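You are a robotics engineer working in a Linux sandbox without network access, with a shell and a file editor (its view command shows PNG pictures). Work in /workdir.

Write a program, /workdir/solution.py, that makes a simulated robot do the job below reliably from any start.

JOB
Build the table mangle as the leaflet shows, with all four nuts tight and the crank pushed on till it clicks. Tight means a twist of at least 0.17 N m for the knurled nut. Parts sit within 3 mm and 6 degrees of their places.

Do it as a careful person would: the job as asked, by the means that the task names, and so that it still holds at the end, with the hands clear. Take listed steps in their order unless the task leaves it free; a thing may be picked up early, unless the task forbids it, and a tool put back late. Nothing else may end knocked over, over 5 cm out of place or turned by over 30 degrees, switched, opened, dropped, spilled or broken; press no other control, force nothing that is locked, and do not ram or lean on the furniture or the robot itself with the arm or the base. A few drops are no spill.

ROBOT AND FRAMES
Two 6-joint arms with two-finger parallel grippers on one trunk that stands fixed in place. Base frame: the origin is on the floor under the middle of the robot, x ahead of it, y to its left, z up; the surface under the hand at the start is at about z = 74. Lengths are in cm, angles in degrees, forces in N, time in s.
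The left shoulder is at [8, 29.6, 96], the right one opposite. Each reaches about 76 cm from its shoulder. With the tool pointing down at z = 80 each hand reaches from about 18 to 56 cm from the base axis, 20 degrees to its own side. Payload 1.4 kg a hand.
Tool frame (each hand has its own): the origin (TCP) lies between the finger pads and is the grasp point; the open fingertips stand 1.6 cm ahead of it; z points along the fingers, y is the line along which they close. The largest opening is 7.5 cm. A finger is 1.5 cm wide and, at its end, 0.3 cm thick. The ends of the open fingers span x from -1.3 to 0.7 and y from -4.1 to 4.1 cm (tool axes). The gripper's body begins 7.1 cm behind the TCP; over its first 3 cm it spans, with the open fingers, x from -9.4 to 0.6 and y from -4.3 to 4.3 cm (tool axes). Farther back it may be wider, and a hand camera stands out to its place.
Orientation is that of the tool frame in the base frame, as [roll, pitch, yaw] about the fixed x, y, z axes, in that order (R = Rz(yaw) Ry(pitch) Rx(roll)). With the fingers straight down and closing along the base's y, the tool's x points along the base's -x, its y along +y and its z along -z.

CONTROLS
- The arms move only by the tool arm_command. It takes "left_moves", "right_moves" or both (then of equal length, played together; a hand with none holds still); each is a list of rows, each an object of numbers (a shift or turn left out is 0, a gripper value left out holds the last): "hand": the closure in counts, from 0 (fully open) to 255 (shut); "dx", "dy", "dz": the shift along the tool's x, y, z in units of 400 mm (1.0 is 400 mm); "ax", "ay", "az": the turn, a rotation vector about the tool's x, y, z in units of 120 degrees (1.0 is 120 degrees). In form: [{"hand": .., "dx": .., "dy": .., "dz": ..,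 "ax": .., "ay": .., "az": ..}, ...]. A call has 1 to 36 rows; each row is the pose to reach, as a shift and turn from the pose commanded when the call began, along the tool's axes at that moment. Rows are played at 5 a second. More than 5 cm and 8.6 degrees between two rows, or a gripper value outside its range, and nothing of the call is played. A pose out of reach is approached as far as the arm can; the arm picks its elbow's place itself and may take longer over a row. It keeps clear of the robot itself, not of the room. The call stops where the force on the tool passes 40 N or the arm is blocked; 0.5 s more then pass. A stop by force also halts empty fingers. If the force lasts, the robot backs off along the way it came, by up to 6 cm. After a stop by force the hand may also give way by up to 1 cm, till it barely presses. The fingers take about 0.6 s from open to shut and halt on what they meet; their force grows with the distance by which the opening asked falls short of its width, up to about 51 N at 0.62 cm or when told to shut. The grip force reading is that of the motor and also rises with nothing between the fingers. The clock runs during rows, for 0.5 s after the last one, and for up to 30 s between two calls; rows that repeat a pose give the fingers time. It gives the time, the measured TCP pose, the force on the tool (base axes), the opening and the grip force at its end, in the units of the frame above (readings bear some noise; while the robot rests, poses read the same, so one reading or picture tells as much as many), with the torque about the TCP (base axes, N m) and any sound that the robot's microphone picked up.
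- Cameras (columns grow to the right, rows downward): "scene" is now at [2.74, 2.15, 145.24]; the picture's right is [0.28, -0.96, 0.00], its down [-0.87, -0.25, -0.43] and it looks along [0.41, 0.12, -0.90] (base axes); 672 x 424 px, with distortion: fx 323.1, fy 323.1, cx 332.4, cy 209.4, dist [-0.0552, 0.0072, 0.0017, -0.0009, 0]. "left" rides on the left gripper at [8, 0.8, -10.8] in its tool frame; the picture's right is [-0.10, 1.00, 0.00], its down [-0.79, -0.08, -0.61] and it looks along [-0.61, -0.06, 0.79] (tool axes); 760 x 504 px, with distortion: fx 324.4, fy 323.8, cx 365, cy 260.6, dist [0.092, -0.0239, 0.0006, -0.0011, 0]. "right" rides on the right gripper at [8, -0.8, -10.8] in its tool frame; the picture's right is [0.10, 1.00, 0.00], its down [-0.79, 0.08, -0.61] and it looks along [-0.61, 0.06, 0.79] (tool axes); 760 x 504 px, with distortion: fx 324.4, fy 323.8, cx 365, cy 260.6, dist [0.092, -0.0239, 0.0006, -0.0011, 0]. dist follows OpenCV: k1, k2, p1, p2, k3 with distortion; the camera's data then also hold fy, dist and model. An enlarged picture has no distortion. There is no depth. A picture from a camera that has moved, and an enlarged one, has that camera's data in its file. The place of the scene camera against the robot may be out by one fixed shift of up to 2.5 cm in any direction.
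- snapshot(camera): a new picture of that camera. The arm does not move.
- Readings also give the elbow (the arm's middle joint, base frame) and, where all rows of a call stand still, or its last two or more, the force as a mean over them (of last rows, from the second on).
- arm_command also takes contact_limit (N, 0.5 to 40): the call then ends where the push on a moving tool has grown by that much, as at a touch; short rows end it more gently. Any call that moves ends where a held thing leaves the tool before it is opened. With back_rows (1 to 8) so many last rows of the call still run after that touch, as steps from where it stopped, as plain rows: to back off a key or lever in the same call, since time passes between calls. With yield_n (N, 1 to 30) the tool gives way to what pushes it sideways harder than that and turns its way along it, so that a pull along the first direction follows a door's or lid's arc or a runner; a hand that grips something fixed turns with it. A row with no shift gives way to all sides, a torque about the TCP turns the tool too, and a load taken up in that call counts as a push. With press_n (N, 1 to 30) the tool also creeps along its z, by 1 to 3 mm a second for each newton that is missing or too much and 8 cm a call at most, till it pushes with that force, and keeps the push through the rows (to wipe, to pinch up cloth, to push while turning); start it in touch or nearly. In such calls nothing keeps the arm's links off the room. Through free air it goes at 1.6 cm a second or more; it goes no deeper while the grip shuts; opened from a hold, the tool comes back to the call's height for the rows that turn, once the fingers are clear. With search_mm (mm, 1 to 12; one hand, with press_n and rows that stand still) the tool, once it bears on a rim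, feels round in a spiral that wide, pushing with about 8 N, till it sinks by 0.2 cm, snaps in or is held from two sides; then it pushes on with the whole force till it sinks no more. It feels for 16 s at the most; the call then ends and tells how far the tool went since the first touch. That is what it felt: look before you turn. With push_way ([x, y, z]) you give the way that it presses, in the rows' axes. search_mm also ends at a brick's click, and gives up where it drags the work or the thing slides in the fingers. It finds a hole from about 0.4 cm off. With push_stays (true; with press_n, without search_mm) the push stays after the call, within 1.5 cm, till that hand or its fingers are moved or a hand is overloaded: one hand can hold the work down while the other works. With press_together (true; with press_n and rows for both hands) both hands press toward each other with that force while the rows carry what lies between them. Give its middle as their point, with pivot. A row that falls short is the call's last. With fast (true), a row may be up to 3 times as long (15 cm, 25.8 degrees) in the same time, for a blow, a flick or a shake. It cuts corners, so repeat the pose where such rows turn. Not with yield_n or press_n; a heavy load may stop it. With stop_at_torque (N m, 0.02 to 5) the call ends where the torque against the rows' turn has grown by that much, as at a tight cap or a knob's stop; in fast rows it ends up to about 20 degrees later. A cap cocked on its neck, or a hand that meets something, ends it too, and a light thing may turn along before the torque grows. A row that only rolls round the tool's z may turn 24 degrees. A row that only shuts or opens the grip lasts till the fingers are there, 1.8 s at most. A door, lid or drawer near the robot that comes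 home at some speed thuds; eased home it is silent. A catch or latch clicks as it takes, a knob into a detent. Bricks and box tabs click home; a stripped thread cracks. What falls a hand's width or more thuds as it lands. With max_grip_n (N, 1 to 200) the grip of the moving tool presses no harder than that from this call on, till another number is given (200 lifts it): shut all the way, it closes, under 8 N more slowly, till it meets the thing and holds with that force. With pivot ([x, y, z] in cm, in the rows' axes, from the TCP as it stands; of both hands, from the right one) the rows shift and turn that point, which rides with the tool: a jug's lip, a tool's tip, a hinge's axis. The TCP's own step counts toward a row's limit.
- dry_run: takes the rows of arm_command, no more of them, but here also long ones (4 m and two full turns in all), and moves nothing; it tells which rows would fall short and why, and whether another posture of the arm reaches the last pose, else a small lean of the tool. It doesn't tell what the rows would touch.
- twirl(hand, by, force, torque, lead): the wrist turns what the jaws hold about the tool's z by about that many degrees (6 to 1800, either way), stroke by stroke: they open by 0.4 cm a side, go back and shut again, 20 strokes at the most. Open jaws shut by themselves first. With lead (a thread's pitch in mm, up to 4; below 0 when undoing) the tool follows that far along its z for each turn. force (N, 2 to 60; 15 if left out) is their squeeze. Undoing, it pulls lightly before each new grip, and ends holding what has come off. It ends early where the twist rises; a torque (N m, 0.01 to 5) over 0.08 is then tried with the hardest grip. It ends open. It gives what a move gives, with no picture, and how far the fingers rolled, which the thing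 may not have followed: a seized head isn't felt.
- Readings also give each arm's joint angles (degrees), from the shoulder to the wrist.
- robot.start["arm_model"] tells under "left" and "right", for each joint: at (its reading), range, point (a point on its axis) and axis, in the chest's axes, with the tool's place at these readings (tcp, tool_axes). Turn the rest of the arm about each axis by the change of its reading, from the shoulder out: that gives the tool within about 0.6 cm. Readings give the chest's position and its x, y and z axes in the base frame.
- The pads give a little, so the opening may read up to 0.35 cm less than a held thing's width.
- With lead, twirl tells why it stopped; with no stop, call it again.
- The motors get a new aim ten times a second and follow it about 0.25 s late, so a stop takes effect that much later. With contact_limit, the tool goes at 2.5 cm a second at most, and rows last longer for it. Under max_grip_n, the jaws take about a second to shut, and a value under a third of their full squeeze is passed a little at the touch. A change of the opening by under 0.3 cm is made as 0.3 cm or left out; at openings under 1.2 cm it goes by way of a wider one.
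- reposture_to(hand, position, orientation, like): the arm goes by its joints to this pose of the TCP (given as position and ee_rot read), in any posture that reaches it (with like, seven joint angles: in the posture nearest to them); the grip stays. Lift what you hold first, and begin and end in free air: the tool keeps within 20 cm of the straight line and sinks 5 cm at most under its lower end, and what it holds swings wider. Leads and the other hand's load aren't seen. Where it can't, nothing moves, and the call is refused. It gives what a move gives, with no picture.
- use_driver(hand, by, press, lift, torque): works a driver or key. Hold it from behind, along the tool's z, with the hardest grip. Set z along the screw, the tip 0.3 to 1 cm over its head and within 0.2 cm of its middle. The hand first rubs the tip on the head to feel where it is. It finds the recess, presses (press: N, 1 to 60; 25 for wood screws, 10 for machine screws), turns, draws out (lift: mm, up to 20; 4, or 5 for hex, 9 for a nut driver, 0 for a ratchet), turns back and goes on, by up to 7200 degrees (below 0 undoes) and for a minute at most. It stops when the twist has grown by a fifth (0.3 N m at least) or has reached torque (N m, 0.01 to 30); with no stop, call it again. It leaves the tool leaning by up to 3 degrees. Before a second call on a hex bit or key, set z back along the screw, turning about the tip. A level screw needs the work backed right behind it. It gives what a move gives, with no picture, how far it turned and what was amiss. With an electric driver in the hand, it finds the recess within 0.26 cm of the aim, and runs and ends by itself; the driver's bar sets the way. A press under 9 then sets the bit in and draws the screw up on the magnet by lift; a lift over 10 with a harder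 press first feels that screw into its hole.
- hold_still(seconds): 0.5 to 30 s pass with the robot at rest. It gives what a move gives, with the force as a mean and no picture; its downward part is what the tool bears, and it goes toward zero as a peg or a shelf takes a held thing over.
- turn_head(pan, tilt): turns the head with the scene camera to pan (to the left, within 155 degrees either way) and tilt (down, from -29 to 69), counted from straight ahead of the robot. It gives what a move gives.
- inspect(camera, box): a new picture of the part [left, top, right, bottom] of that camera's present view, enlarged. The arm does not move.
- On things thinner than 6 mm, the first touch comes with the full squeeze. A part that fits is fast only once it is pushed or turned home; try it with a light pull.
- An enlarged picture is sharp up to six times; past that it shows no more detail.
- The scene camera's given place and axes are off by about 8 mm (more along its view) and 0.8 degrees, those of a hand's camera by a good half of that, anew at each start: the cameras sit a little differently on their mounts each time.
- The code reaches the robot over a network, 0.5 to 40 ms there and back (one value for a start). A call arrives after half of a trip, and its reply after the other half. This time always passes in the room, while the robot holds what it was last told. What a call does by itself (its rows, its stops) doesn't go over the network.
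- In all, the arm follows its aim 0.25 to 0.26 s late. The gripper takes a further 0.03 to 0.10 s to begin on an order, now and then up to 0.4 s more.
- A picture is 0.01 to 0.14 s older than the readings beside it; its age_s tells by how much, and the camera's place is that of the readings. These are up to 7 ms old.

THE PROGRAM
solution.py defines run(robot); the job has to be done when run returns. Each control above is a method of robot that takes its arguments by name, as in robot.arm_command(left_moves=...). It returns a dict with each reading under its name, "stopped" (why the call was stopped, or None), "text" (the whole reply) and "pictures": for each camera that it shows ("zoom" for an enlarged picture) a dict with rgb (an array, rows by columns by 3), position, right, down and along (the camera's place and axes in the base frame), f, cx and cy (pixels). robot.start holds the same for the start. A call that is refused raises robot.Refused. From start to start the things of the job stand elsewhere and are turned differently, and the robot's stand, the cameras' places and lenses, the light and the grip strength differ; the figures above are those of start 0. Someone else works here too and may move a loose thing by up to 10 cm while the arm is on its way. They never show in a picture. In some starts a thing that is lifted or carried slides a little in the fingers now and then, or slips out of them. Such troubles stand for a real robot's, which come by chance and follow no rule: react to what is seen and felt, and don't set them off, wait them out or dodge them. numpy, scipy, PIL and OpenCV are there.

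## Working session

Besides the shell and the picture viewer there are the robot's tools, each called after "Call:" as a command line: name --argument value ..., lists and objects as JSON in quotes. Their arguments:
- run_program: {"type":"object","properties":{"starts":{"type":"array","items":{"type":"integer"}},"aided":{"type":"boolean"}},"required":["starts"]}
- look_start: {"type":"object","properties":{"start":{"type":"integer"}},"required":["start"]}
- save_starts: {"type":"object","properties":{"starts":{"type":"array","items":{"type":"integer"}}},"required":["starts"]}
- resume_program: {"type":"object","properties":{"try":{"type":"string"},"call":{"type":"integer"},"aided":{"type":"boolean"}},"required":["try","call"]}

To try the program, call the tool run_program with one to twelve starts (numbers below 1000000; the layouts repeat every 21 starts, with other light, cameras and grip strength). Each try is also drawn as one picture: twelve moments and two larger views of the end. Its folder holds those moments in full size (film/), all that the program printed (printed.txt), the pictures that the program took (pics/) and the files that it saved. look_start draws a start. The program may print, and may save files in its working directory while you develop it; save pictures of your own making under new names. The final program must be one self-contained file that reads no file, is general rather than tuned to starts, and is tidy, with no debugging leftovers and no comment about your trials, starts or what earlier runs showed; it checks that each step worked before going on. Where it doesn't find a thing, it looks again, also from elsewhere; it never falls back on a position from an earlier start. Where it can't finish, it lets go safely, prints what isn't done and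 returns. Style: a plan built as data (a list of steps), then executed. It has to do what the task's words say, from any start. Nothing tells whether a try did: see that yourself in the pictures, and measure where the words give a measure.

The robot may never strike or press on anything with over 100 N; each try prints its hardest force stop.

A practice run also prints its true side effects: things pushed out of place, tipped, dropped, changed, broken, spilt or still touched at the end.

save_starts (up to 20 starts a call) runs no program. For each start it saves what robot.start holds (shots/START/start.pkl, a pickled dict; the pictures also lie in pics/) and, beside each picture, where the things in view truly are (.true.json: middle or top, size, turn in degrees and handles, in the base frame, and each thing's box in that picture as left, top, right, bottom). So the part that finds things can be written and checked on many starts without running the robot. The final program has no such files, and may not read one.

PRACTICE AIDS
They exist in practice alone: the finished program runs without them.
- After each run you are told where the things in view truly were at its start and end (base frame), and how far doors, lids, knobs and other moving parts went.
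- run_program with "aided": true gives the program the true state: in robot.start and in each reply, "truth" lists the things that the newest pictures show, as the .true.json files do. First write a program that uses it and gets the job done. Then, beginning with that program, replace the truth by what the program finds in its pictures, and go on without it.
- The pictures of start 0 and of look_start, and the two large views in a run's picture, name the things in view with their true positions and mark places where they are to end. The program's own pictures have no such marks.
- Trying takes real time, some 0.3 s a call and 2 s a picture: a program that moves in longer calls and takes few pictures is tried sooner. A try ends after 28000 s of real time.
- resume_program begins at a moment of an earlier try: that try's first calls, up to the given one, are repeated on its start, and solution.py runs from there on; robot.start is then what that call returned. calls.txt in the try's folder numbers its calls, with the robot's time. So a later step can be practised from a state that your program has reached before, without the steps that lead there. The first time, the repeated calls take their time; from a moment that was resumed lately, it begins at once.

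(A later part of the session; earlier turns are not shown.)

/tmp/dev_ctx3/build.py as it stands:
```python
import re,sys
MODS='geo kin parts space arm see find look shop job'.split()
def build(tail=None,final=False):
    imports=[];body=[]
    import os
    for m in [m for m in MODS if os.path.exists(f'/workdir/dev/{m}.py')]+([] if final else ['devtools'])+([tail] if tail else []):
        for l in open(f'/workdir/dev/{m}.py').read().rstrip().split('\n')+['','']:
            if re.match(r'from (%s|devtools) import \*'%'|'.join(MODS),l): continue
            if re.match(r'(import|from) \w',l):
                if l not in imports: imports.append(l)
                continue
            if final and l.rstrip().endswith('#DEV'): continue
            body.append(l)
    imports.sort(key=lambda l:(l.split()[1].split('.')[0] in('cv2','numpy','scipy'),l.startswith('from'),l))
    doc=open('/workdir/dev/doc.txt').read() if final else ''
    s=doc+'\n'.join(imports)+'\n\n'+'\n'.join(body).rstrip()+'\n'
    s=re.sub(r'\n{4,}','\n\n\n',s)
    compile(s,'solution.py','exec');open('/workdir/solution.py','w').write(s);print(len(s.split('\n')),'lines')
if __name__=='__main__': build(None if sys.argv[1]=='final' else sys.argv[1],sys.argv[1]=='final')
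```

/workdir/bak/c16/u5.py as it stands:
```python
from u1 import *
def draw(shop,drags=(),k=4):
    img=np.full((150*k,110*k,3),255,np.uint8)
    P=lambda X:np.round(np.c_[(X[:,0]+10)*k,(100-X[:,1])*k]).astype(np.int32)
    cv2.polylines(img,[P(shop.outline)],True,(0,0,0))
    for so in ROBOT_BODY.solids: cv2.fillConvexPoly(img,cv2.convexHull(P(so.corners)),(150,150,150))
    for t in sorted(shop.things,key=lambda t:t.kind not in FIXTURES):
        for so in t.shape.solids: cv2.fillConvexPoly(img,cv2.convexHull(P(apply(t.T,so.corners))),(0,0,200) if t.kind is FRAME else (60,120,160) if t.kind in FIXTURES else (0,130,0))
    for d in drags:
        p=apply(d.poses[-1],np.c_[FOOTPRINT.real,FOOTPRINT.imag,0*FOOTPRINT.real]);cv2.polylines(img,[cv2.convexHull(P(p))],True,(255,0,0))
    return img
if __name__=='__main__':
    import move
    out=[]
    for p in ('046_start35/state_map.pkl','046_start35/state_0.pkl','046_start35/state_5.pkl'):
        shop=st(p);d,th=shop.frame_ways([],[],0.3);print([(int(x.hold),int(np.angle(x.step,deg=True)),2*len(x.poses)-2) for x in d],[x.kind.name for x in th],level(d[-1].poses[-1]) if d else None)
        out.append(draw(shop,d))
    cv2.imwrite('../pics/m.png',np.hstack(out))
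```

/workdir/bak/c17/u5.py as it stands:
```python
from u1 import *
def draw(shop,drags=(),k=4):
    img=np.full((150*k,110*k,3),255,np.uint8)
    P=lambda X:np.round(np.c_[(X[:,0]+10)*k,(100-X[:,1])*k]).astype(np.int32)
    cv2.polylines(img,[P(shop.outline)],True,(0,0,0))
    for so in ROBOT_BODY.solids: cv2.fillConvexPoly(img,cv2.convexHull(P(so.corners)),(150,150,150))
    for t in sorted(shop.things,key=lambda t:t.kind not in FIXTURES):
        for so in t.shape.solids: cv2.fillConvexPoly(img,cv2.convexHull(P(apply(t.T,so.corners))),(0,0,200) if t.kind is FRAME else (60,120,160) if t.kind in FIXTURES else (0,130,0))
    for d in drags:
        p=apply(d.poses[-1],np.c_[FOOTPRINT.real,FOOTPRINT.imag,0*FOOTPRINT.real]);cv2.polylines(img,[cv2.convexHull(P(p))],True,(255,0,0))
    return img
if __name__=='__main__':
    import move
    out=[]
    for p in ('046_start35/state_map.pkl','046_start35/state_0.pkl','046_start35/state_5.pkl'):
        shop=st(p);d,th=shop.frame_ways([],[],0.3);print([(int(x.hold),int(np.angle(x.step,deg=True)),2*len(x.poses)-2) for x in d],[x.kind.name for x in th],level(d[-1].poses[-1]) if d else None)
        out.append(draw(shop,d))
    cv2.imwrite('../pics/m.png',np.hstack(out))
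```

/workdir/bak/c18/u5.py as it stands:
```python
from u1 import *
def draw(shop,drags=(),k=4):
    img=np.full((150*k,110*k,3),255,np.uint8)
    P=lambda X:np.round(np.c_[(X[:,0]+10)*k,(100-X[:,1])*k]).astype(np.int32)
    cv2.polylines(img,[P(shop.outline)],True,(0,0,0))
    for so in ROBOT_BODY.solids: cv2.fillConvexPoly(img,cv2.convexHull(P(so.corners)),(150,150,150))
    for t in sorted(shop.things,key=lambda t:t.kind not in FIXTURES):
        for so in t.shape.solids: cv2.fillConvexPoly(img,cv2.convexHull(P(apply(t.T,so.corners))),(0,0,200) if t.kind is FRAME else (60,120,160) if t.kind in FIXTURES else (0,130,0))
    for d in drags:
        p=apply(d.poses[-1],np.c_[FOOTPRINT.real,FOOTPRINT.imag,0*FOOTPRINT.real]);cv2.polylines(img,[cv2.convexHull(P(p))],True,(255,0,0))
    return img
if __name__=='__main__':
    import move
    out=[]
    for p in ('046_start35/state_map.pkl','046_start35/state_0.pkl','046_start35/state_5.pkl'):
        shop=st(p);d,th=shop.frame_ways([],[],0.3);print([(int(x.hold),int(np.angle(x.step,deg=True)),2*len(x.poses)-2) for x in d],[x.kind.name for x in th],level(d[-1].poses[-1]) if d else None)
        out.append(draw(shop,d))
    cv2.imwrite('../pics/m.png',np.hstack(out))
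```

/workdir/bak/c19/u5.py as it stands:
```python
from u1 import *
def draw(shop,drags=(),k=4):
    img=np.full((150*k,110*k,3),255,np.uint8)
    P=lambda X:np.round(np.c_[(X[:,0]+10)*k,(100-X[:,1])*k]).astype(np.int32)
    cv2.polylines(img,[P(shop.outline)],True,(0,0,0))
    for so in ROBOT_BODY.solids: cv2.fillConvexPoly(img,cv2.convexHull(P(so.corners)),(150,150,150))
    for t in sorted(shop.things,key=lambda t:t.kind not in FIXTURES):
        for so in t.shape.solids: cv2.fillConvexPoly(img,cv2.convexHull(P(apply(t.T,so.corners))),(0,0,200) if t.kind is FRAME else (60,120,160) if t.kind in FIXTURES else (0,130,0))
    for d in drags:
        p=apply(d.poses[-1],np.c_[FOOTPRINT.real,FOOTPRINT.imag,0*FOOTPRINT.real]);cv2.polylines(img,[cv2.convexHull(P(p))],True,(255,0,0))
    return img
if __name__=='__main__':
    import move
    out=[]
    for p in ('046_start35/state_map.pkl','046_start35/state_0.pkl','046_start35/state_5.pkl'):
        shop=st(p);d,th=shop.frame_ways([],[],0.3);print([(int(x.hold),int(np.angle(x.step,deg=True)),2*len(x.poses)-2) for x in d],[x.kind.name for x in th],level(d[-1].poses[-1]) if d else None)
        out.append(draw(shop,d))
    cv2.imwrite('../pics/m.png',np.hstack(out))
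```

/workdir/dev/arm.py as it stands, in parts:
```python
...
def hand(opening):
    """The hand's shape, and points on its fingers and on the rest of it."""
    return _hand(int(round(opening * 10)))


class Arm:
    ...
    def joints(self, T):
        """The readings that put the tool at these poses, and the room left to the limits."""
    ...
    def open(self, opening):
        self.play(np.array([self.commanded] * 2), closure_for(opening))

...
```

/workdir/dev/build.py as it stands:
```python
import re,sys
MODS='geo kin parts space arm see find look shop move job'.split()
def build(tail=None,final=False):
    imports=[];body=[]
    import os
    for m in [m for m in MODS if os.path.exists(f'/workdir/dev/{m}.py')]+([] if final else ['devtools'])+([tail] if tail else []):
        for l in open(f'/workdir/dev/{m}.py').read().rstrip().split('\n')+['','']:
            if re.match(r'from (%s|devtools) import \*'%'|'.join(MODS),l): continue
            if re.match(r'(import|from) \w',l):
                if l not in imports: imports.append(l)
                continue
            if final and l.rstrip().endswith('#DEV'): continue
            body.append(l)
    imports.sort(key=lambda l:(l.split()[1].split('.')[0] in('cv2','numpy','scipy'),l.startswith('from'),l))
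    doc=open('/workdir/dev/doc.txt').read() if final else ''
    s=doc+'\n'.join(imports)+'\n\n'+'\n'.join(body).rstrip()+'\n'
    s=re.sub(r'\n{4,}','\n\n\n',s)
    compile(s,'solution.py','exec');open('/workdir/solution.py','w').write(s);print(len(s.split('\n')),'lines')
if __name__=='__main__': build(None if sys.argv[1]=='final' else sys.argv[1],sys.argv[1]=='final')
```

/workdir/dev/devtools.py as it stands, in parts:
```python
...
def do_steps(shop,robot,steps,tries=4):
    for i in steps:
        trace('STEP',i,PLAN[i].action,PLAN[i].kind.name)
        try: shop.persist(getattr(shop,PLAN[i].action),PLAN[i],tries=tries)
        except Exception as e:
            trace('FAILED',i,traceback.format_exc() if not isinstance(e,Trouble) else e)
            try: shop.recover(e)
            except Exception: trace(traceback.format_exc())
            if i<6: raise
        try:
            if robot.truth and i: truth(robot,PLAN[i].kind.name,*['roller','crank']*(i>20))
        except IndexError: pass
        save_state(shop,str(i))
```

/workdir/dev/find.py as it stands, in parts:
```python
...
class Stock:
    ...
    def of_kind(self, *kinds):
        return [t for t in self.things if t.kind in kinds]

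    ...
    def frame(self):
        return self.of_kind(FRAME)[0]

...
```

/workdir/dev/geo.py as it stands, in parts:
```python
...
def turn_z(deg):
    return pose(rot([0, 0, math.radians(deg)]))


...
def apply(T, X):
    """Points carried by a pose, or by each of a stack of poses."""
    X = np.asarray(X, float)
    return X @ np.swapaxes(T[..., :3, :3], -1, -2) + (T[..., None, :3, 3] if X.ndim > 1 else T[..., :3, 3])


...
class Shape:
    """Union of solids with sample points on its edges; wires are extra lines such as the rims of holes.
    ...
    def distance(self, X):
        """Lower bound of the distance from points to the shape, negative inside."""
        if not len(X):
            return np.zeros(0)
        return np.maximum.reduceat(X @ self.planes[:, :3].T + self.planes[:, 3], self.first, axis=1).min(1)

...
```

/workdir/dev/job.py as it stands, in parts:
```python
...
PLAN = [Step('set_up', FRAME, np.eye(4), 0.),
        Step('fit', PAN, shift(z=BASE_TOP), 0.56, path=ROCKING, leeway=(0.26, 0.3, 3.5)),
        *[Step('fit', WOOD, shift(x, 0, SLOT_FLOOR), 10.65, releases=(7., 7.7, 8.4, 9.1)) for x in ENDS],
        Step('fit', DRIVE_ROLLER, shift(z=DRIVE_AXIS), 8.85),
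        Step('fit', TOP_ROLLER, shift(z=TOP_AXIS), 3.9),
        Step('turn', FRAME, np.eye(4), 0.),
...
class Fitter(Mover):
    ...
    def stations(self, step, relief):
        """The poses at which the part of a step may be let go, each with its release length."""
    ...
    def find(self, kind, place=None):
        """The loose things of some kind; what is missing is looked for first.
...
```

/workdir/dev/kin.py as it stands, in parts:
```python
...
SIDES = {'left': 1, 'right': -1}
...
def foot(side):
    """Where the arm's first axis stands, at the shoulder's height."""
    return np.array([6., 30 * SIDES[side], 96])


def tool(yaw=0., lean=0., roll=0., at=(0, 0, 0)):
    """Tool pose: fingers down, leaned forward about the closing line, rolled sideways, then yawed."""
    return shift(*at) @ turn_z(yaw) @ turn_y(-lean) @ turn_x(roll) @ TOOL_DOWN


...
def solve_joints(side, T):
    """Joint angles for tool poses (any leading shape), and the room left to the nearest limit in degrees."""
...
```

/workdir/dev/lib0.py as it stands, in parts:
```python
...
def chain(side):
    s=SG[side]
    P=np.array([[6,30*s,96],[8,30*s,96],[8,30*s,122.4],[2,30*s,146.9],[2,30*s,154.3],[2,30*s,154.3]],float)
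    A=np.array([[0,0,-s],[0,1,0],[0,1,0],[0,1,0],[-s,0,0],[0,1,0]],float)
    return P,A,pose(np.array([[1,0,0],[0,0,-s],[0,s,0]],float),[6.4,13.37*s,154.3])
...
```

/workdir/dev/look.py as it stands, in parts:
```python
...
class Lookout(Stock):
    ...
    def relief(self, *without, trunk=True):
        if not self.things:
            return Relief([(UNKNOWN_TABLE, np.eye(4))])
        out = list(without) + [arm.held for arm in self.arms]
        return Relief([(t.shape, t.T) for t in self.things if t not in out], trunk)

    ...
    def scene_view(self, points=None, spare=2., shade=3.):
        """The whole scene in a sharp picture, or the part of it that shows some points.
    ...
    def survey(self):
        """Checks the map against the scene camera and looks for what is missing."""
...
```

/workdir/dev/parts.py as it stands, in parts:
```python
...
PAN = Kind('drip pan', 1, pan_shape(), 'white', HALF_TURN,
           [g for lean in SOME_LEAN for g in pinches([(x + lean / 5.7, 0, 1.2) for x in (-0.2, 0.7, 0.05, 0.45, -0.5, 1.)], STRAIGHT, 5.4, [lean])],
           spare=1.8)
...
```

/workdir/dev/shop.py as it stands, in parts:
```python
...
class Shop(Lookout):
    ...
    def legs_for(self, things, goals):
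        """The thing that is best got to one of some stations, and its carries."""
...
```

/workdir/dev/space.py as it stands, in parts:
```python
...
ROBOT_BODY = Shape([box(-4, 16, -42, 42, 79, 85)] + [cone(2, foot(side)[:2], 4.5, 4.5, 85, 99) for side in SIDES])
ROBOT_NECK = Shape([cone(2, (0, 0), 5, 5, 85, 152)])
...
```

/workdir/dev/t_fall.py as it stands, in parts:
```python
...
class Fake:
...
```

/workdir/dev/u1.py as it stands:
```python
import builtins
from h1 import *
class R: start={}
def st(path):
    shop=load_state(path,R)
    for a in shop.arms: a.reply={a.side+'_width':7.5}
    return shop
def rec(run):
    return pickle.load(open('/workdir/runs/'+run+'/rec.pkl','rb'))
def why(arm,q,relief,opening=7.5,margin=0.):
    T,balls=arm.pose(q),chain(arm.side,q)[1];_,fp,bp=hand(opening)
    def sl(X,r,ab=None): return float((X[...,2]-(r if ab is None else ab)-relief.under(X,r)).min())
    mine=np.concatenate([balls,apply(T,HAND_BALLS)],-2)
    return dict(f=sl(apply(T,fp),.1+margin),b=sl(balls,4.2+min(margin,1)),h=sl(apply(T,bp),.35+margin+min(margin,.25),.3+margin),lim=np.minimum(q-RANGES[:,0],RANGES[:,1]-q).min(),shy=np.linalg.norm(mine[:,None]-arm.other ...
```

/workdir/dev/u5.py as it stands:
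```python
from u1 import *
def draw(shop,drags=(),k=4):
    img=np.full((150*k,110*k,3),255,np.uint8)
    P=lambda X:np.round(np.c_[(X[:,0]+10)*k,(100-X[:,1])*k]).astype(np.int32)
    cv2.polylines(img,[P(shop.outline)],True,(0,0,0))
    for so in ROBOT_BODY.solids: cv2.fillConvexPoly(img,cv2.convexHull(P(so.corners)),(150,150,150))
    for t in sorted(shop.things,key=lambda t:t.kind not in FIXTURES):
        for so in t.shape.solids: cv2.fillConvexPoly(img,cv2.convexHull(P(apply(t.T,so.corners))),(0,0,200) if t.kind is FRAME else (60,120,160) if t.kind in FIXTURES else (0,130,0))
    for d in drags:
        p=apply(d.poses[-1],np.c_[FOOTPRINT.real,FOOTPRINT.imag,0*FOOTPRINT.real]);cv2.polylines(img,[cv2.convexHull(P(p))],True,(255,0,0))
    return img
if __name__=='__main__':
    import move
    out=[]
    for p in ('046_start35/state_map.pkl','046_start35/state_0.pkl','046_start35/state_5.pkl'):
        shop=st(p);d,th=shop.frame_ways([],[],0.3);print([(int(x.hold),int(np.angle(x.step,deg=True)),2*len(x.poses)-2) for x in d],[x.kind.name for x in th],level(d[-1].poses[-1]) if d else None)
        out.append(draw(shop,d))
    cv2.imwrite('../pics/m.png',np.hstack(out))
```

```bash
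cd /workdir/dev && export PYTHONPATH=.:$PYTHONPATH && cat > /tmp/t1.py <<'E'
from u5 import *
import glob,re
def dist(side,T):
    q=solve_joints(side,T)[0];U,b=chain(side,q);P=apply(U,hand(2)[2])
    o=[Shape([s],spacing=5.).distance(P).min() for s in ROBOT_BODY.solids[:2 if side=='left' else 3:1 if side=='left' else 2]]
    return np.round(np.r_[o,ROBOT_BODY.distance(b[1:5]).min()-4.2,ROBOT_NECK.distance(b).min()-4.2],1),q.round()
for f in sorted(glob.glob('../runs/05[23]*/log.txt')):
    cs=[int(m) for m in re.findall(r'^c(\d+) REPLY.*robot.s body',open(f).read(),re.M)];R=rec(f.split('/')[2]) if cs else [];last=0
    for x in R:
        if x[0] in cs and x[0]>last+8: last=x[0];print(f[8:20],x[0],x[1],x[3][:3,3].round(),*dist(x[1],x[3]),dist(x[1],x[2])[0])
E
python3 /tmp/t1.py
```

```text
052_start54/ 208 left [34. 38. 83.] [ 2.1 11.3  7.  21. ] [-23.  -6. 159. -14.  67. -37.] [-1.5  7.2  5.4 20.2]
052_start54/ 1098 left [ 32. -13.  80.] [ 0.3 38.7  5.8  8.2] [ 68.  47.  86.  28. 133.  70.] [ 0.2 38.7  4.8  8.1]
052_start58/ 257 right [20.  2. 83.] [ 4.  19.  10.4  8.3] [ 67.  30. 102.  45.  88. -17.] [ 0.7 18.7  6.9  8.1]
052_start63/ 204 left [31. 22. 82.] [ 6.9 13.5  7.8 21.7] [  1.  -1. 152.   9.  51. -61.] [-1.1  3.   6.7 21.3]
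052_start63/ 240 left [31. 23. 82.] [ 7.3 14.1  7.6 22. ] [ -2.   1. 150.  12.  49. -66.] [-0.4  4.2  6.8 22. ]
052_start63/ 286 left [30. 24. 82.] [ 7.  13.4  7.5 22.2] [ -5.   2. 149.  17.  48. -73.] [-1.3  3.   6.7 21.3]
052_start69/ 350 left [36. 38. 80.] [ 3.9 11.4  8.6 23.9] [-22.   7. 150. -12.  71. -22.] [-0.8  5.3  6.  23.4]
052_start69/ 369 left [35. 38. 80.] [ 3.7 11.4  8.6 24.1] [-23.   8. 149. -10.  71. -23.] [-0.5  6.6  6.8 24.1]
053_start64/ 210 left [35. 31. 81.] [ 3.6  9.1  7.8 22.2] [ -4.   2. 157. -19.  86.  -7.] [-0.   5.5  6.2 22. ]
053_start66/ 554 left [22. -4. 76.] [ 0.3 28.7  4.8 11.2] [ 60.  41. 102.  42.  94.  91.] [ 0.1 24.7  3.6 11.7]
053_start72/ 260 left [25. 15. 86.] [ 1.2  6.9  4.1 20.9] [ 22. -22. 161.   3.  57. -33.] [ 0.5  4.6  3.4 20.2]
053_start84/ 200 left [31. 22. 82.] [ 6.8 13.3  7.9 21.7] [  1.  -1. 152.   9.  52. -60.] [-1.2  2.3  6.9 21.3]
053_start84/ 235 left [30. 12. 86.] [ 2.  18.1  8.7 10.4] [ 62.   9. 136.  28. 123. -88.] [ 1.1 17.5  8.7  8.7]
```

```bash
cd /workdir/dev && export PYTHONPATH=.:$PYTHONPATH && cat >> devtools.py <<'E'
import builtins
def print(*a,**k):
    if not (a and str(a[0]).startswith('Trouble in')): builtins.print(*a,**k)
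E
sed -i 's/if i<6: raise/if i<6 or i==22: raise/' devtools.py
python3 build.py e11 && cat > /tmp/t3.py <<'E'
from u5 import *
import job,move,look,find,json
exec(open('t_fall.py').read().split('out=[]')[0])
find.trace=look.trace=lambda *a,**k:print(*a)
shop=st('053_start80/state_0.pkl');shop.robot=Fake('053_start80',222)
for a in shop.arms:
    sw=115*SIDES[a.side];a.measured=a.commanded=chain(a.side,a.joints(tool(sw,8,0,foot(a.side)+apply(turn_z(sw),(21,0,5))))[0])[0]
th=shop.of_kind(PAN)[0];shop.things.remove(th);shop.last_place=shop.frame.centre
class A:
    def look(s): shop.robot.c=222;return shop.scene_view()
shop.look_at=lambda t:A()
shop.survey()
step=PLAN[1];things=shop.find(PAN);r=shop.legs_for(things,list(shop.stations(step,shop.relief(*things))));print(len(r[2]),r[3])
E
python3 /tmp/t3.py; cp *.py ../bak/c19/; rm -rf ../runs/053_start{64,66,67,72,84,102}/pics
```

```text
3574 lines
large drip pan 0.0 0.0 0.0 0.0
small
missing drip pan
fallen drip pan 0.6990548873883199 0.6056860321384425 [38.38 53.07 77.3 ]
fallen at [38.63 53.19 76.98]
1 0.8082430506436629
```

Call:
run_program --starts '[105,93,101,79,65,55,57]'

```text
start 105: the program ran to its end; ended at 3451 s after 2108 calls; force stops 1, the hardest at 47 N; side effects: none; picture: runs/054_start105/film.png
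truly, at the start (base frame, cm): mangle frame middle [53.8, 19.4, 84.7], turned 178.0 degrees; drip pan middle [40.2, 64.6, 75.0], turned 13.0 degrees; drive roller middle [45.3, 40.9, 77.4], turned 93.0 degrees; top roller middle [43.4, 49.5, 77.4], turned -87.0 degrees; wooden bearing middle [59.6, -6.9, 75.1], turned 80.0 degrees; brass bearing middle [46.0, -14.9, 76.1], turned -130.0 degrees; coil spring middle [47.6, 5.2, 75.3], turned -57.0 degrees; feed board middle [39.5, -12.0, 74.6], turned -90.0 degrees; wooden bearing middle [33.0, 30.3, 75.1], turned -175.0 degrees; brass bearing middle [45.7, -7.4, 76.1], turned -3.0 degrees; coil spring middle [24.3, -24.9, 76.2], turned -39.0 degrees; feed board middle [53.5, -12.0, 74.6], turned -90.0 degrees; top rail middle [24.8, 21.6, 75.9], turned 92.0 degrees; knurled nut middle [41.0, 6.1, 74.8], turned 132.0 degrees; knurled nut middle [34.9, -10.6, 75.1], turned 97.0 degrees; knurled nut middle [42.9, -24.3, 75.0], turned 77.0 degrees
truly, at the end (base frame, cm): mangle frame middle [36.6, 18.2, 84.7], turned -106.0 degrees; drip pan middle [36.5, 18.1, 76.4], turned 74.0 degrees; drive roller middle [36.3, 16.8, 82.2], turned -16.0 degrees; top roller middle [36.6, 18.1, 87.1], turned 164.0 degrees; brass bearing middle [40.0, 30.2, 89.6], turned -106.0 degrees; coil spring middle [33.0, 6.1, 91.8], turned 16.0 degrees; feed board middle [29.9, 20.0, 83.0], turned -106.0 degrees; wooden bearing middle [33.2, 6.1, 80.7], turned 74.0 degrees; brass bearing middle [33.2, 6.1, 89.6], turned 74.0 degrees; coil spring middle [39.9, 30.1, 91.8], turned 7.0 degrees; feed board middle [43.4, 16.2, 83.0], turned 74.0 degrees; top rail middle [36.7, 18.1, 95.2], turned 74.0 degrees; knurled nut middle [37.2,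 31.0, 94.9], turned -97.0 degrees; knurled nut middle [42.8, 29.4, 94.9], turned -108.0 degrees; knurled nut middle [30.4, 6.9, 94.9], turned 83.0 degrees; knurled nut middle [36.0, 5.3, 94.9], turned 126.0 degrees

start 93: the program ran to its end; ended at 3864 s after 2088 calls; force stops 0; side effects: none; picture: runs/054_start93/film.png
truly, at the start (base frame, cm): mangle frame middle [64.9, 16.8, 84.7], turned 82.0 degrees; drip pan middle [34.8, 65.9, 75.0], turned 26.0 degrees; drive roller middle [39.1, 37.4, 77.4], turned 90.0 degrees; top roller middle [37.7, 46.1, 77.4], turned -90.0 degrees; wooden bearing middle [35.2, -16.3, 75.5], turned -11.0 degrees; brass bearing middle [49.6, 6.6, 76.1], turned -106.0 degrees; coil spring middle [48.3, -17.4, 75.3], turned -139.0 degrees; feed board middle [41.8, -10.3, 74.6], turned -86.0 degrees; wooden bearing middle [61.4, -15.2, 75.1], turned -79.0 degrees; brass bearing middle [60.7, -6.7, 76.1], turned -108.0 degrees; coil spring middle [32.6, -0.8, 75.3], turned 88.0 degrees; feed board middle [53.5, -17.0, 74.6], turned -90.0 degrees; top rail middle [37.0, 19.2, 75.9], turned -8.0 degrees; knurled nut middle [26.6, 5.9, 74.8], turned -103.0 degrees; knurled nut middle [40.1, -28.8, 74.8], turned 115.0 degrees; knurled nut middle [46.1, -5.5, 75.1], turned -89.0 degrees
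truly, at the end (base frame, cm): mangle frame middle [44.7, 12.3, 84.7], turned -58.0 degrees; drip pan middle [44.7, 12.3, 76.4], turned -57.0 degrees; drive roller middle [45.4, 11.3, 82.2], turned 33.0 degrees; top roller middle [44.7, 12.3, 87.1], turned -148.0 degrees; wooden bearing middle [38.0, 22.9, 80.7], turned -58.0 degrees; brass bearing middle [51.4, 1.8, 89.6], turned -58.0 degrees; coil spring middle [37.9, 22.9, 91.8], turned 173.0 degrees; feed board middle [38.9, 8.6, 83.0], turned 122.0 degrees; wooden bearing middle [51.4, 1.8, 80.7], turned -58.0 degrees; brass bearing middle [38.0, 22.9, 89.6], turned 122.0 degrees; coil spring middle [51.2, 1.8, 91.8], turned 115.0 degrees; feed board middle [50.6, 16.1, 83.0], turned -58.0 degrees; top rail middle [44.7, 12.2, 95.2], turned -58.0 degrees; knurled nut middle [40.5, 24.4, 94.9], turned 90.0 degrees; knurled nut middle [53.9, 3.3, 94.9], turned -168.0 degrees; knurled nut middle [35.6, 21.3, 94.9], turned 135.0 degrees

start 101: the program ran to its end; ended at 696 s after 373 calls; force stops 0; side effects: none; picture: runs/054_start101/film.png
truly, at the start (base frame, cm): mangle frame middle [38.7, 53.9, 84.7], turned -54.0 degrees; drip pan middle [-8.6, 75.0, 75.0], turned -16.0 degrees; drive roller middle [18.1, 64.5, 77.4], turned 134.0 degrees; top roller middle [11.0, 69.8, 77.4], turned -46.0 degrees; wooden bearing middle [39.7, 11.8, 75.1], turned -156.0 degrees; brass bearing middle [51.4, 35.5, 76.1], turned 160.0 degrees; coil spring middle [57.7, 2.7, 75.3], turned 97.0 degrees; feed board middle [54.1, 23.0, 74.6], turned -45.0 degrees; wooden bearing middle [64.3, 3.5, 75.1], turned 49.0 degrees; brass bearing middle [43.4, 17.0, 77.0], turned -64.0 degrees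; coil spring middle [66.6, 9.0, 75.3], turned 122.0 degrees; feed board middle [64.2, 32.9, 74.6], turned -48.0 degrees; top rail middle [25.0, 41.5, 75.9], turned -50.0 degrees; knurled nut middle [73.2, 13.8, 74.8], turned 43.0 degrees; knurled nut middle [50.3, 0.6, 74.8], turned 117.0 degrees; knurled nut middle [62.3, 25.8, 74.8], turned -102.0 degrees
truly, at the end (base frame, cm): mangle frame middle [36.7, 49.2, 84.7], turned -79.0 degrees; drip pan middle [48.9, 61.2, 75.0], turned -85.0 degrees; drive roller middle [17.4, 64.0, 77.4], turned 132.0 degrees; top roller middle [10.7, 69.8, 77.4], turned -48.0 degrees; wooden bearing middle [39.7, 11.8, 75.1], turned -156.0 degrees; brass bearing middle [51.4, 35.5, 76.1], turned 160.0 degrees; coil spring middle [57.7, 2.7, 75.3], turned 97.0 degrees; feed board middle [54.1, 23.0, 74.6], turned -45.0 degrees; wooden bearing middle [64.3, 3.5, 75.1], turned 49.0 degrees; brass bearing middle [43.4, 17.0, 77.0], turned -64.0 degrees; coil spring middle [66.6, 9.0, 75.3], turned 122.0 degrees; feed board middle [64.2, 32.9, 74.6], turned -48.0 degrees; top rail middle [28.1, 69.4, 75.9], turned -116.0 degrees; knurled nut middle [73.2, 13.8, 74.8], turned 43.0 degrees; knurled nut middle [50.3, 0.6, 74.8], turned 117.0 degrees; knurled nut middle [62.3, 25.8, 74.8], turned -102.0 degrees

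start 79: the program ran to its end; ended at 4500 s after 2741 calls; force stops 0; side effects: none; picture: runs/054_start79/film.png
truly, at the start (base frame, cm): mangle frame middle [47.6, 20.5, 84.7], turned 108.0 degrees; drip pan middle [31.6, 68.5, 75.0], turned 71.0 degrees; drive roller middle [43.7, 43.1, 77.4], turned 86.0 degrees; top roller middle [42.9, 51.9, 77.4], turned -94.0 degrees; wooden bearing middle [21.3, 0.5, 75.1], turned 176.0 degrees; brass bearing middle [62.0, -16.0, 76.1], turned -141.0 degrees; coil spring middle [27.0, -22.5, 76.2], turned 107.0 degrees; feed board middle [39.5, -12.0, 74.6], turned -90.0 degrees; wooden bearing middle [46.2, -4.3, 75.1], turned 119.0 degrees; brass bearing middle [57.8, -2.8, 76.1], turned 7.0 degrees; coil spring middle [36.2, -3.4, 75.3], turned 138.0 degrees; feed board middle [54.7, -20.4, 74.6], turned -92.0 degrees; top rail middle [25.8, 20.0, 75.9], turned -92.0 degrees; knurled nut middle [29.6, -32.6, 74.8], turned 75.0 degrees; knurled nut middle [47.0, -11.8, 74.8], turned 174.0 degrees; knurled nut middle [25.1, -13.2, 75.7], turned 108.0 degrees
truly, at the end (base frame, cm): mangle frame middle [43.2, 19.7, 84.7], turned 87.0 degrees; drip pan middle [43.2, 19.6, 76.4], turned -93.0 degrees; drive roller middle [43.1, 18.3, 82.2], turned 177.0 degrees; top roller middle [43.3, 19.7, 87.1], turned -3.0 degrees; brass bearing middle [42.6, 7.3, 89.6], turned -93.0 degrees; feed board middle [36.2, 20.0, 83.0], turned -93.0 degrees; wooden bearing middle [42.5, 7.3, 80.7], turned 87.0 degrees; brass bearing middle [43.9, 32.2, 89.6], turned 87.0 degrees; coil spring middle [36.2, -8.1, 75.3], turned 127.0 degrees; feed board middle [50.2, 19.3, 83.0], turned 87.0 degrees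; top rail middle [43.2, 19.6, 95.2], turned -93.0 degrees; knurled nut middle [39.6, 7.4, 94.9], turned -166.0 degrees; knurled nut middle [46.9, -11.9, 74.8], turned 170.0 degrees; knurled nut middle [46.8, 32.0, 94.9], turned 25.0 degrees; knurled nut middle [45.4, 7.1, 94.9], turned -141.0 degrees; crank middle [42.0, -0.1, 79.3], turned 176.0 degrees

start 65: the program ran to its end; ended at 4012 s after 2138 calls; force stops 4, the hardest at 44 N; side effects: mg rail on the floor; picture: runs/054_start65/film.png
truly, at the start (base frame, cm): mangle frame middle [56.2, 41.4, 84.7], turned -172.0 degrees; drip pan middle [39.6, 83.6, 75.0], turned 48.0 degrees; drive roller middle [44.2, 57.6, 77.4], turned 90.0 degrees; top roller middle [42.9, 66.3, 77.4], turned -90.0 degrees; wooden bearing middle [34.8, -2.7, 76.0], turned 33.0 degrees; brass bearing middle [50.6, 19.1, 76.1], turned -91.0 degrees; coil spring middle [64.1, -6.6, 75.3], turned 112.0 degrees; feed board middle [44.5, 13.6, 74.6], turned -92.0 degrees; wooden bearing middle [45.0, -20.3, 75.1], turned -31.0 degrees; brass bearing middle [52.2, -14.3, 76.1], turned -32.0 degrees; coil spring middle [44.6, -14.3, 75.3], turned 172.0 degrees; feed board middle [57.6, 5.6, 74.6], turned -92.0 degrees; top rail middle [32.0, 36.4, 75.9], turned -85.0 degrees; knurled nut middle [33.1, 18.2, 74.8], turned 10.0 degrees; knurled nut middle [29.1, -7.2, 75.7], turned 117.0 degrees; knurled nut middle [32.8, 7.9, 75.7], turned -95.0 degrees
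truly, at the end (base frame, cm): mangle frame middle [43.5, 34.1, 84.7], turned 152.0 degrees; drip pan middle [43.5, 34.2, 76.4], turned -28.0 degrees; drive roller middle [44.7, 33.5, 82.2], turned 62.0 degrees; top roller middle [43.4, 34.1, 87.1], turned -118.0 degrees; wooden bearing middle [54.5, 28.1, 80.7], turned 152.0 degrees; brass bearing middle [54.5, 28.1, 89.6], turned 152.0 degrees; coil spring middle [54.6, 28.0, 91.8], turned -154.0 degrees; feed board middle [46.8, 40.3, 83.0], turned -28.0 degrees; wooden bearing middle [32.5, 40.1, 80.7], turned 152.0 degrees; brass bearing middle [32.5, 40.0, 89.6], turned 152.0 degrees; coil spring middle [32.6, 40.0, 91.8], turned -157.0 degrees; feed board middle [40.2, 28.0, 83.0], turned -29.0 degrees; top rail middle [26.2, 40.4, 1.9], turned -96.0 degrees; knurled nut middle [31.1, 37.5, 94.9], turned -138.0 degrees; knurled nut middle [55.9, 30.7, 94.9], turned 131.0 degrees; knurled nut middle [33.9, 42.6, 94.9], turned -12.0 degrees

start 55: the program ran to its end; ended at 3496 s after 1985 calls; force stops 1, the hardest at 40 N; side effects: none; picture: runs/054_start55/film.png
truly, at the start (base frame, cm): mangle frame middle [58.4, 15.6, 84.7], turned -171.0 degrees; drip pan middle [36.2, 59.9, 75.0], turned -138.0 degrees; drive roller middle [51.2, 37.2, 77.4], turned 91.0 degrees; top roller middle [49.6, 45.9, 77.4], turned -89.0 degrees; wooden bearing middle [53.3, -6.4, 75.1], turned -104.0 degrees; brass bearing middle [51.2, -26.9, 76.1], turned -146.0 degrees; coil spring middle [35.5, 0.8, 75.3], turned 38.0 degrees; feed board middle [43.7, -14.5, 74.6], turned -91.0 degrees; wooden bearing middle [29.1, -11.7, 76.0], turned -62.0 degrees; brass bearing middle [51.8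, -1.2, 76.1], turned -113.0 degrees; coil spring middle [38.1, -42.6, 75.3], turned 36.0 degrees; feed board middle [62.2, -19.2, 74.6], turned -82.0 degrees; top rail middle [34.7, 18.5, 75.9], turned 95.0 degrees; knurled nut middle [52.6, -36.1, 74.8], turned -160.0 degrees; knurled nut middle [28.7, -1.6, 74.8], turned -62.0 degrees; knurled nut middle [52.2, -19.0, 74.8], turned -165.0 degrees
truly, at the end (base frame, cm): mangle frame middle [36.5, 16.4, 84.7], turned -103.0 degrees; drip pan middle [36.4, 16.4, 76.4], turned -103.0 degrees; drive roller middle [36.2, 15.2, 82.2], turned -13.0 degrees; top roller middle [36.5, 16.4, 87.1], turned -13.0 degrees; brass bearing middle [33.7, 4.2, 89.6], turned -103.0 degrees; coil spring middle [39.4, 28.6, 91.8], turned 86.0 degrees; feed board middle [43.3, 14.8, 83.0], turned -103.0 degrees; wooden bearing middle [33.6, 4.2, 80.7], turned 77.0 degrees; brass bearing middle [39.4, 28.5, 89.6], turned -103.0 degrees; feed board middle [29.8, 18.0, 83.0], turned 77.0 degrees; top rail middle [36.5, 16.4, 95.2], turned -103.0 degrees; knurled nut middle [30.9, 4.9, 94.9], turned -105.0 degrees; knurled nut middle [42.2, 27.9, 94.9], turned 157.0 degrees; knurled nut middle [36.5, 29.3, 94.9], turned 143.0 degrees; knurled nut middle [36.5, 3.6, 94.9], turned 97.0 degrees; crank middle [32.1, -2.9, 79.3], turned -13.0 degrees

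start 57: the program ran to its end; ended at 2688 s after 1449 calls; force stops 1, the hardest at 41 N; side effects: none; picture: runs/054_start57/film.png
truly, at the start (base frame, cm): mangle frame middle [59.9, 32.3, 84.7], turned 178.0 degrees; drip pan middle [33.8, 74.4, 75.0], turned 103.0 degrees; drive roller middle [40.2, 50.0, 77.4], turned 93.0 degrees; top roller middle [38.2, 58.6, 77.4], turned -87.0 degrees; wooden bearing middle [45.1, -12.5, 75.1], turned 13.0 degrees; brass bearing middle [48.8, 4.4, 76.1], turned -140.0 degrees; coil spring middle [45.7, -0.8, 75.3], turned 111.0 degrees; feed board middle [36.9, 1.1, 74.6], turned -88.0 degrees; wooden bearing middle [54.3, 17.8, 75.1], turned -20.0 degrees; brass bearing middle [40.2, 18.6, 76.1], turned -112.0 degrees; coil spring middle [51.9, -18.9, 75.3], turned 179.0 degrees; feed board middle [53.5, -2.0, 74.6], turned -90.0 degrees; top rail middle [27.0, 27.7, 75.9], turned -93.0 degrees; knurled nut middle [46.5, -20.2, 74.8], turned 37.0 degrees; knurled nut middle [24.4, -21.6, 74.8], turned -177.0 degrees; knurled nut middle [28.6, -1.2, 75.7], turned -82.0 degrees
truly, at the end (base frame, cm): mangle frame middle [38.6, 27.2, 84.7], turned -98.0 degrees; drip pan middle [38.5, 27.1, 76.4], turned -98.0 degrees; drive roller middle [38.4, 25.8, 82.2], turned 171.0 degrees; top roller middle [38.6, 27.1, 87.2], turned -8.0 degrees; wooden bearing middle [40.3, 39.5, 80.7], turned 82.0 degrees; brass bearing middle [40.4, 39.5, 89.7], turned 82.0 degrees; coil spring middle [36.7, 14.7, 91.8], turned -109.0 degrees; feed board middle [31.6, 28.1, 83.0], turned 81.0 degrees; wooden bearing middle [36.7, 14.8, 80.7], turned 82.0 degrees; brass bearing middle [36.7, 14.8,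 89.6], turned -98.0 degrees; coil spring middle [40.4, 39.6, 91.9], turned -32.0 degrees; feed board middle [45.4, 26.2, 83.0], turned 82.0 degrees; top rail middle [38.5, 27.1, 95.2], turned -98.0 degrees; knurled nut middle [37.5, 40.0, 94.9], turned -6.0 degrees; knurled nut middle [43.3, 39.1, 94.9], turned -35.0 degrees; knurled nut middle [39.6, 14.4, 94.9], turned -14.0 degrees
```

```bash
cd /workdir; for f in runs/054*/log.txt; do echo $f $(grep STATE $f | tail -1) $(grep -c TROUBLE $f) $(grep FAILED $f | cut -c1-60); done; W=150 ./L 054_start101 215 300 ' (sided|room|rest|side|rock|stroke|lower|ERR|align|drag|small) ' | head -50
```

```text
runs/054_start101/log.txt c194 STATE 0 t=418 real=634 cpu=150 MB=432 14 c373 FAILED 1 the drip pan is no longer where it was
runs/054_start105/log.txt c2103 STATE 25 t=3438 real=4807 cpu=502 MB=539 8
runs/054_start55/log.txt c1980 STATE 25 t=3486 real=4527 cpu=528 MB=620 6
runs/054_start57/log.txt c1445 STATE 25 t=2678 real=3629 cpu=436 MB=575 3
runs/054_start65/log.txt c2113 STATE 21 t=3977 real=4671 cpu=956 MB=703 36 c1526 FAILED 11 no top rail is to be seen c2138 FAILED 22 no grip is to be had on the crank
runs/054_start79/log.txt c2736 STATE 25 t=4489 real=4910 cpu=897 MB=764 60 c739 FAILED 10 the left arm was stopped: it would meet the r c1876 FAILED 18 the knurled nut does not sit in its place c2352 FAILED 19 the knurled nut does not sit in its place
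runs/054_start93/log.txt c2083 STATE 25 t=3854 real=4852 cpu=594 MB=578 6
c217 refine drip pan .14 [1.21 .40 -.03] .87 #37
c217 refine drip pan .28 [1.40 .45 0] .28 #38
c218 ends 66 .73
c218 confirm drip pan .02 .98
c218 TROUBLE the drip pan is no longer where it was
c230 small
c230 missing #39
c230 legs drip pan 1 5.08 left leans 29.99 30 [-19.32 70.20 75.00] [35.15 48.77 75.40]
c233 refine drip pan .23 [1.35 .36 -.04] 2.10 #40
c233 refine drip pan .25 [1.52 .24 .01] 1.90 #41
c234 ends 66 .80
c234 confirm drip pan .04 .76
c234 TROUBLE the drip pan is no longer where it was
c246 small
c246 missing drip pan #42
c246 fallen drip pan .19 .99 [-22.46 65.42 76.09] #43
c249 small
c249 missing #44
c249 legs drip pan 1 2.26 left leans 15.00 15.00 [-13.79 76.57 75.01] [35.15 48.77 75.40]
c252 refine drip pan .18 [-.03 .10 .02] .57 #45
c252 refine drip pan .39 [5.05 -1.35 .01] .66 #46
c253 ends 66 .58
c253 confirm drip pan .68 .56
c253 TROUBLE the drip pan has been moved
c253 legs drip pan 1 7.33 left leans 35.07 35.00 [-8.74 75.22 75.02] [35.15 48.77 75.40]
c256 refine drip pan .25 [-.10 .13 .01] .80 #47
c256 refine drip pan .30 [-.15 .19 -.01] .51 #48
c257 ends 66 .63
c257 confirm drip pan .29 .50
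c260 refine drip pan .22 [-.02 -.06 .09] .19 #49
c260 refine drip pan .22 [-.09 -.06 .09] .03 #50
c261 TROUBLE the drip pan is no longer where it was
c273 small
c273 missing drip pan #51
c273 fallen drip pan .71 .04 [-6.59 78.87 78.86] #52
c276 small
c276 missing #53
c276 legs drip pan 1 .60 left leans 0 0 [1.23 72.42 75.00] [35.15 48.77 75.40]
c280 refine drip pan .35 [-.06 -.01 0] .22 #54
c280 refine drip pan .37 [-2.17 .57 -.01] .14 #55
c281 ends 25 .19
c281 ends at 15.67 10.25
c281 confirm drip pan .67 .59
c281 TROUBLE the drip pan has been moved
c281 legs drip pan 1 11.32 left leans 35.01 35.00 [-8.72 75.11 75.00] [35.15 48.77 75.40]
c284 refine drip pan .30 [-.16 .19 0] 1.15 #56
c284 refine drip pan .30 [-.21 .21 -.01] 1.11 #57
c285 ends 66 .67
c285 confirm drip pan .25 .50
c285 TROUBLE the drip pan is no longer where it was
```

```bash
cd /workdir; ls; ls runs | tail -20; wc -l dev/*.py | tail -40; cat L
```

```text
L
bak
dev
pics
runs
shots
solution.py
start0
052_start54
052_start58
052_start59
052_start63
052_start69
052_start81
053_start102
053_start64
053_start66
053_start67
053_start72
053_start80
053_start84
054_start101
054_start105
054_start55
054_start57
054_start65
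054_start79
054_start93
   324 dev/see.py
   345 dev/shop.py
   109 dev/space.py
    15 dev/t1.py
    16 dev/t10.py
     6 dev/t2.py
    21 dev/t3.py
    17 dev/t4.py
    12 dev/t5.py
     8 dev/t6.py
    15 dev/t7.py
    23 dev/t8.py
    19 dev/t9.py
    20 dev/t_fall.py
    17 dev/t_map.py
    14 dev/t_rests.py
    14 dev/u1.py
     6 dev/u2.py
    25 dev/u3.py
    31 dev/u4.py
    18 dev/u5.py
    18 dev/u6.py
    19 dev/u7.py
    23 dev/u8.py
    24 dev/v1.py
    48 dev/v10.py
    26 dev/v11.py
     7 dev/v12.py
    10 dev/v2.py
     6 dev/v3.py
     3 dev/v4.py
    15 dev/v5.py
    15 dev/v6.py
    22 dev/v7.py
    11 dev/v8.py
     5 dev/v9.py
     9 dev/w1.py
    18 dev/w2.py
    28 dev/w3.py
  5640 total
#!/bin/bash
# L run-pattern from to [exclude-regex]
cd /workdir; d=$(ls -d runs/$1|tail -1); awk -v a=${2:-0} -v b=${3:-99999} '{n=substr($1,2)+0; if ($1 ~ /^c[0-9]+$/) on=(n>=a&&n<=b); if(on) print}' $d/log.txt | grep -v -e ' large ' -e ' sight ' | grep -E -v "${4:-XXXX}" | sed 's/-0\.00/0/g; s/0\.00/0/g; s/ 0\./ ./g; s/-0\./-./g; s/\[0\./[./g; s/wooden bearing/wood/; s/brass bearing/brass/; s/knurled nut/nut/; s/sag .*//' | cut -c1-${W:-170}
```

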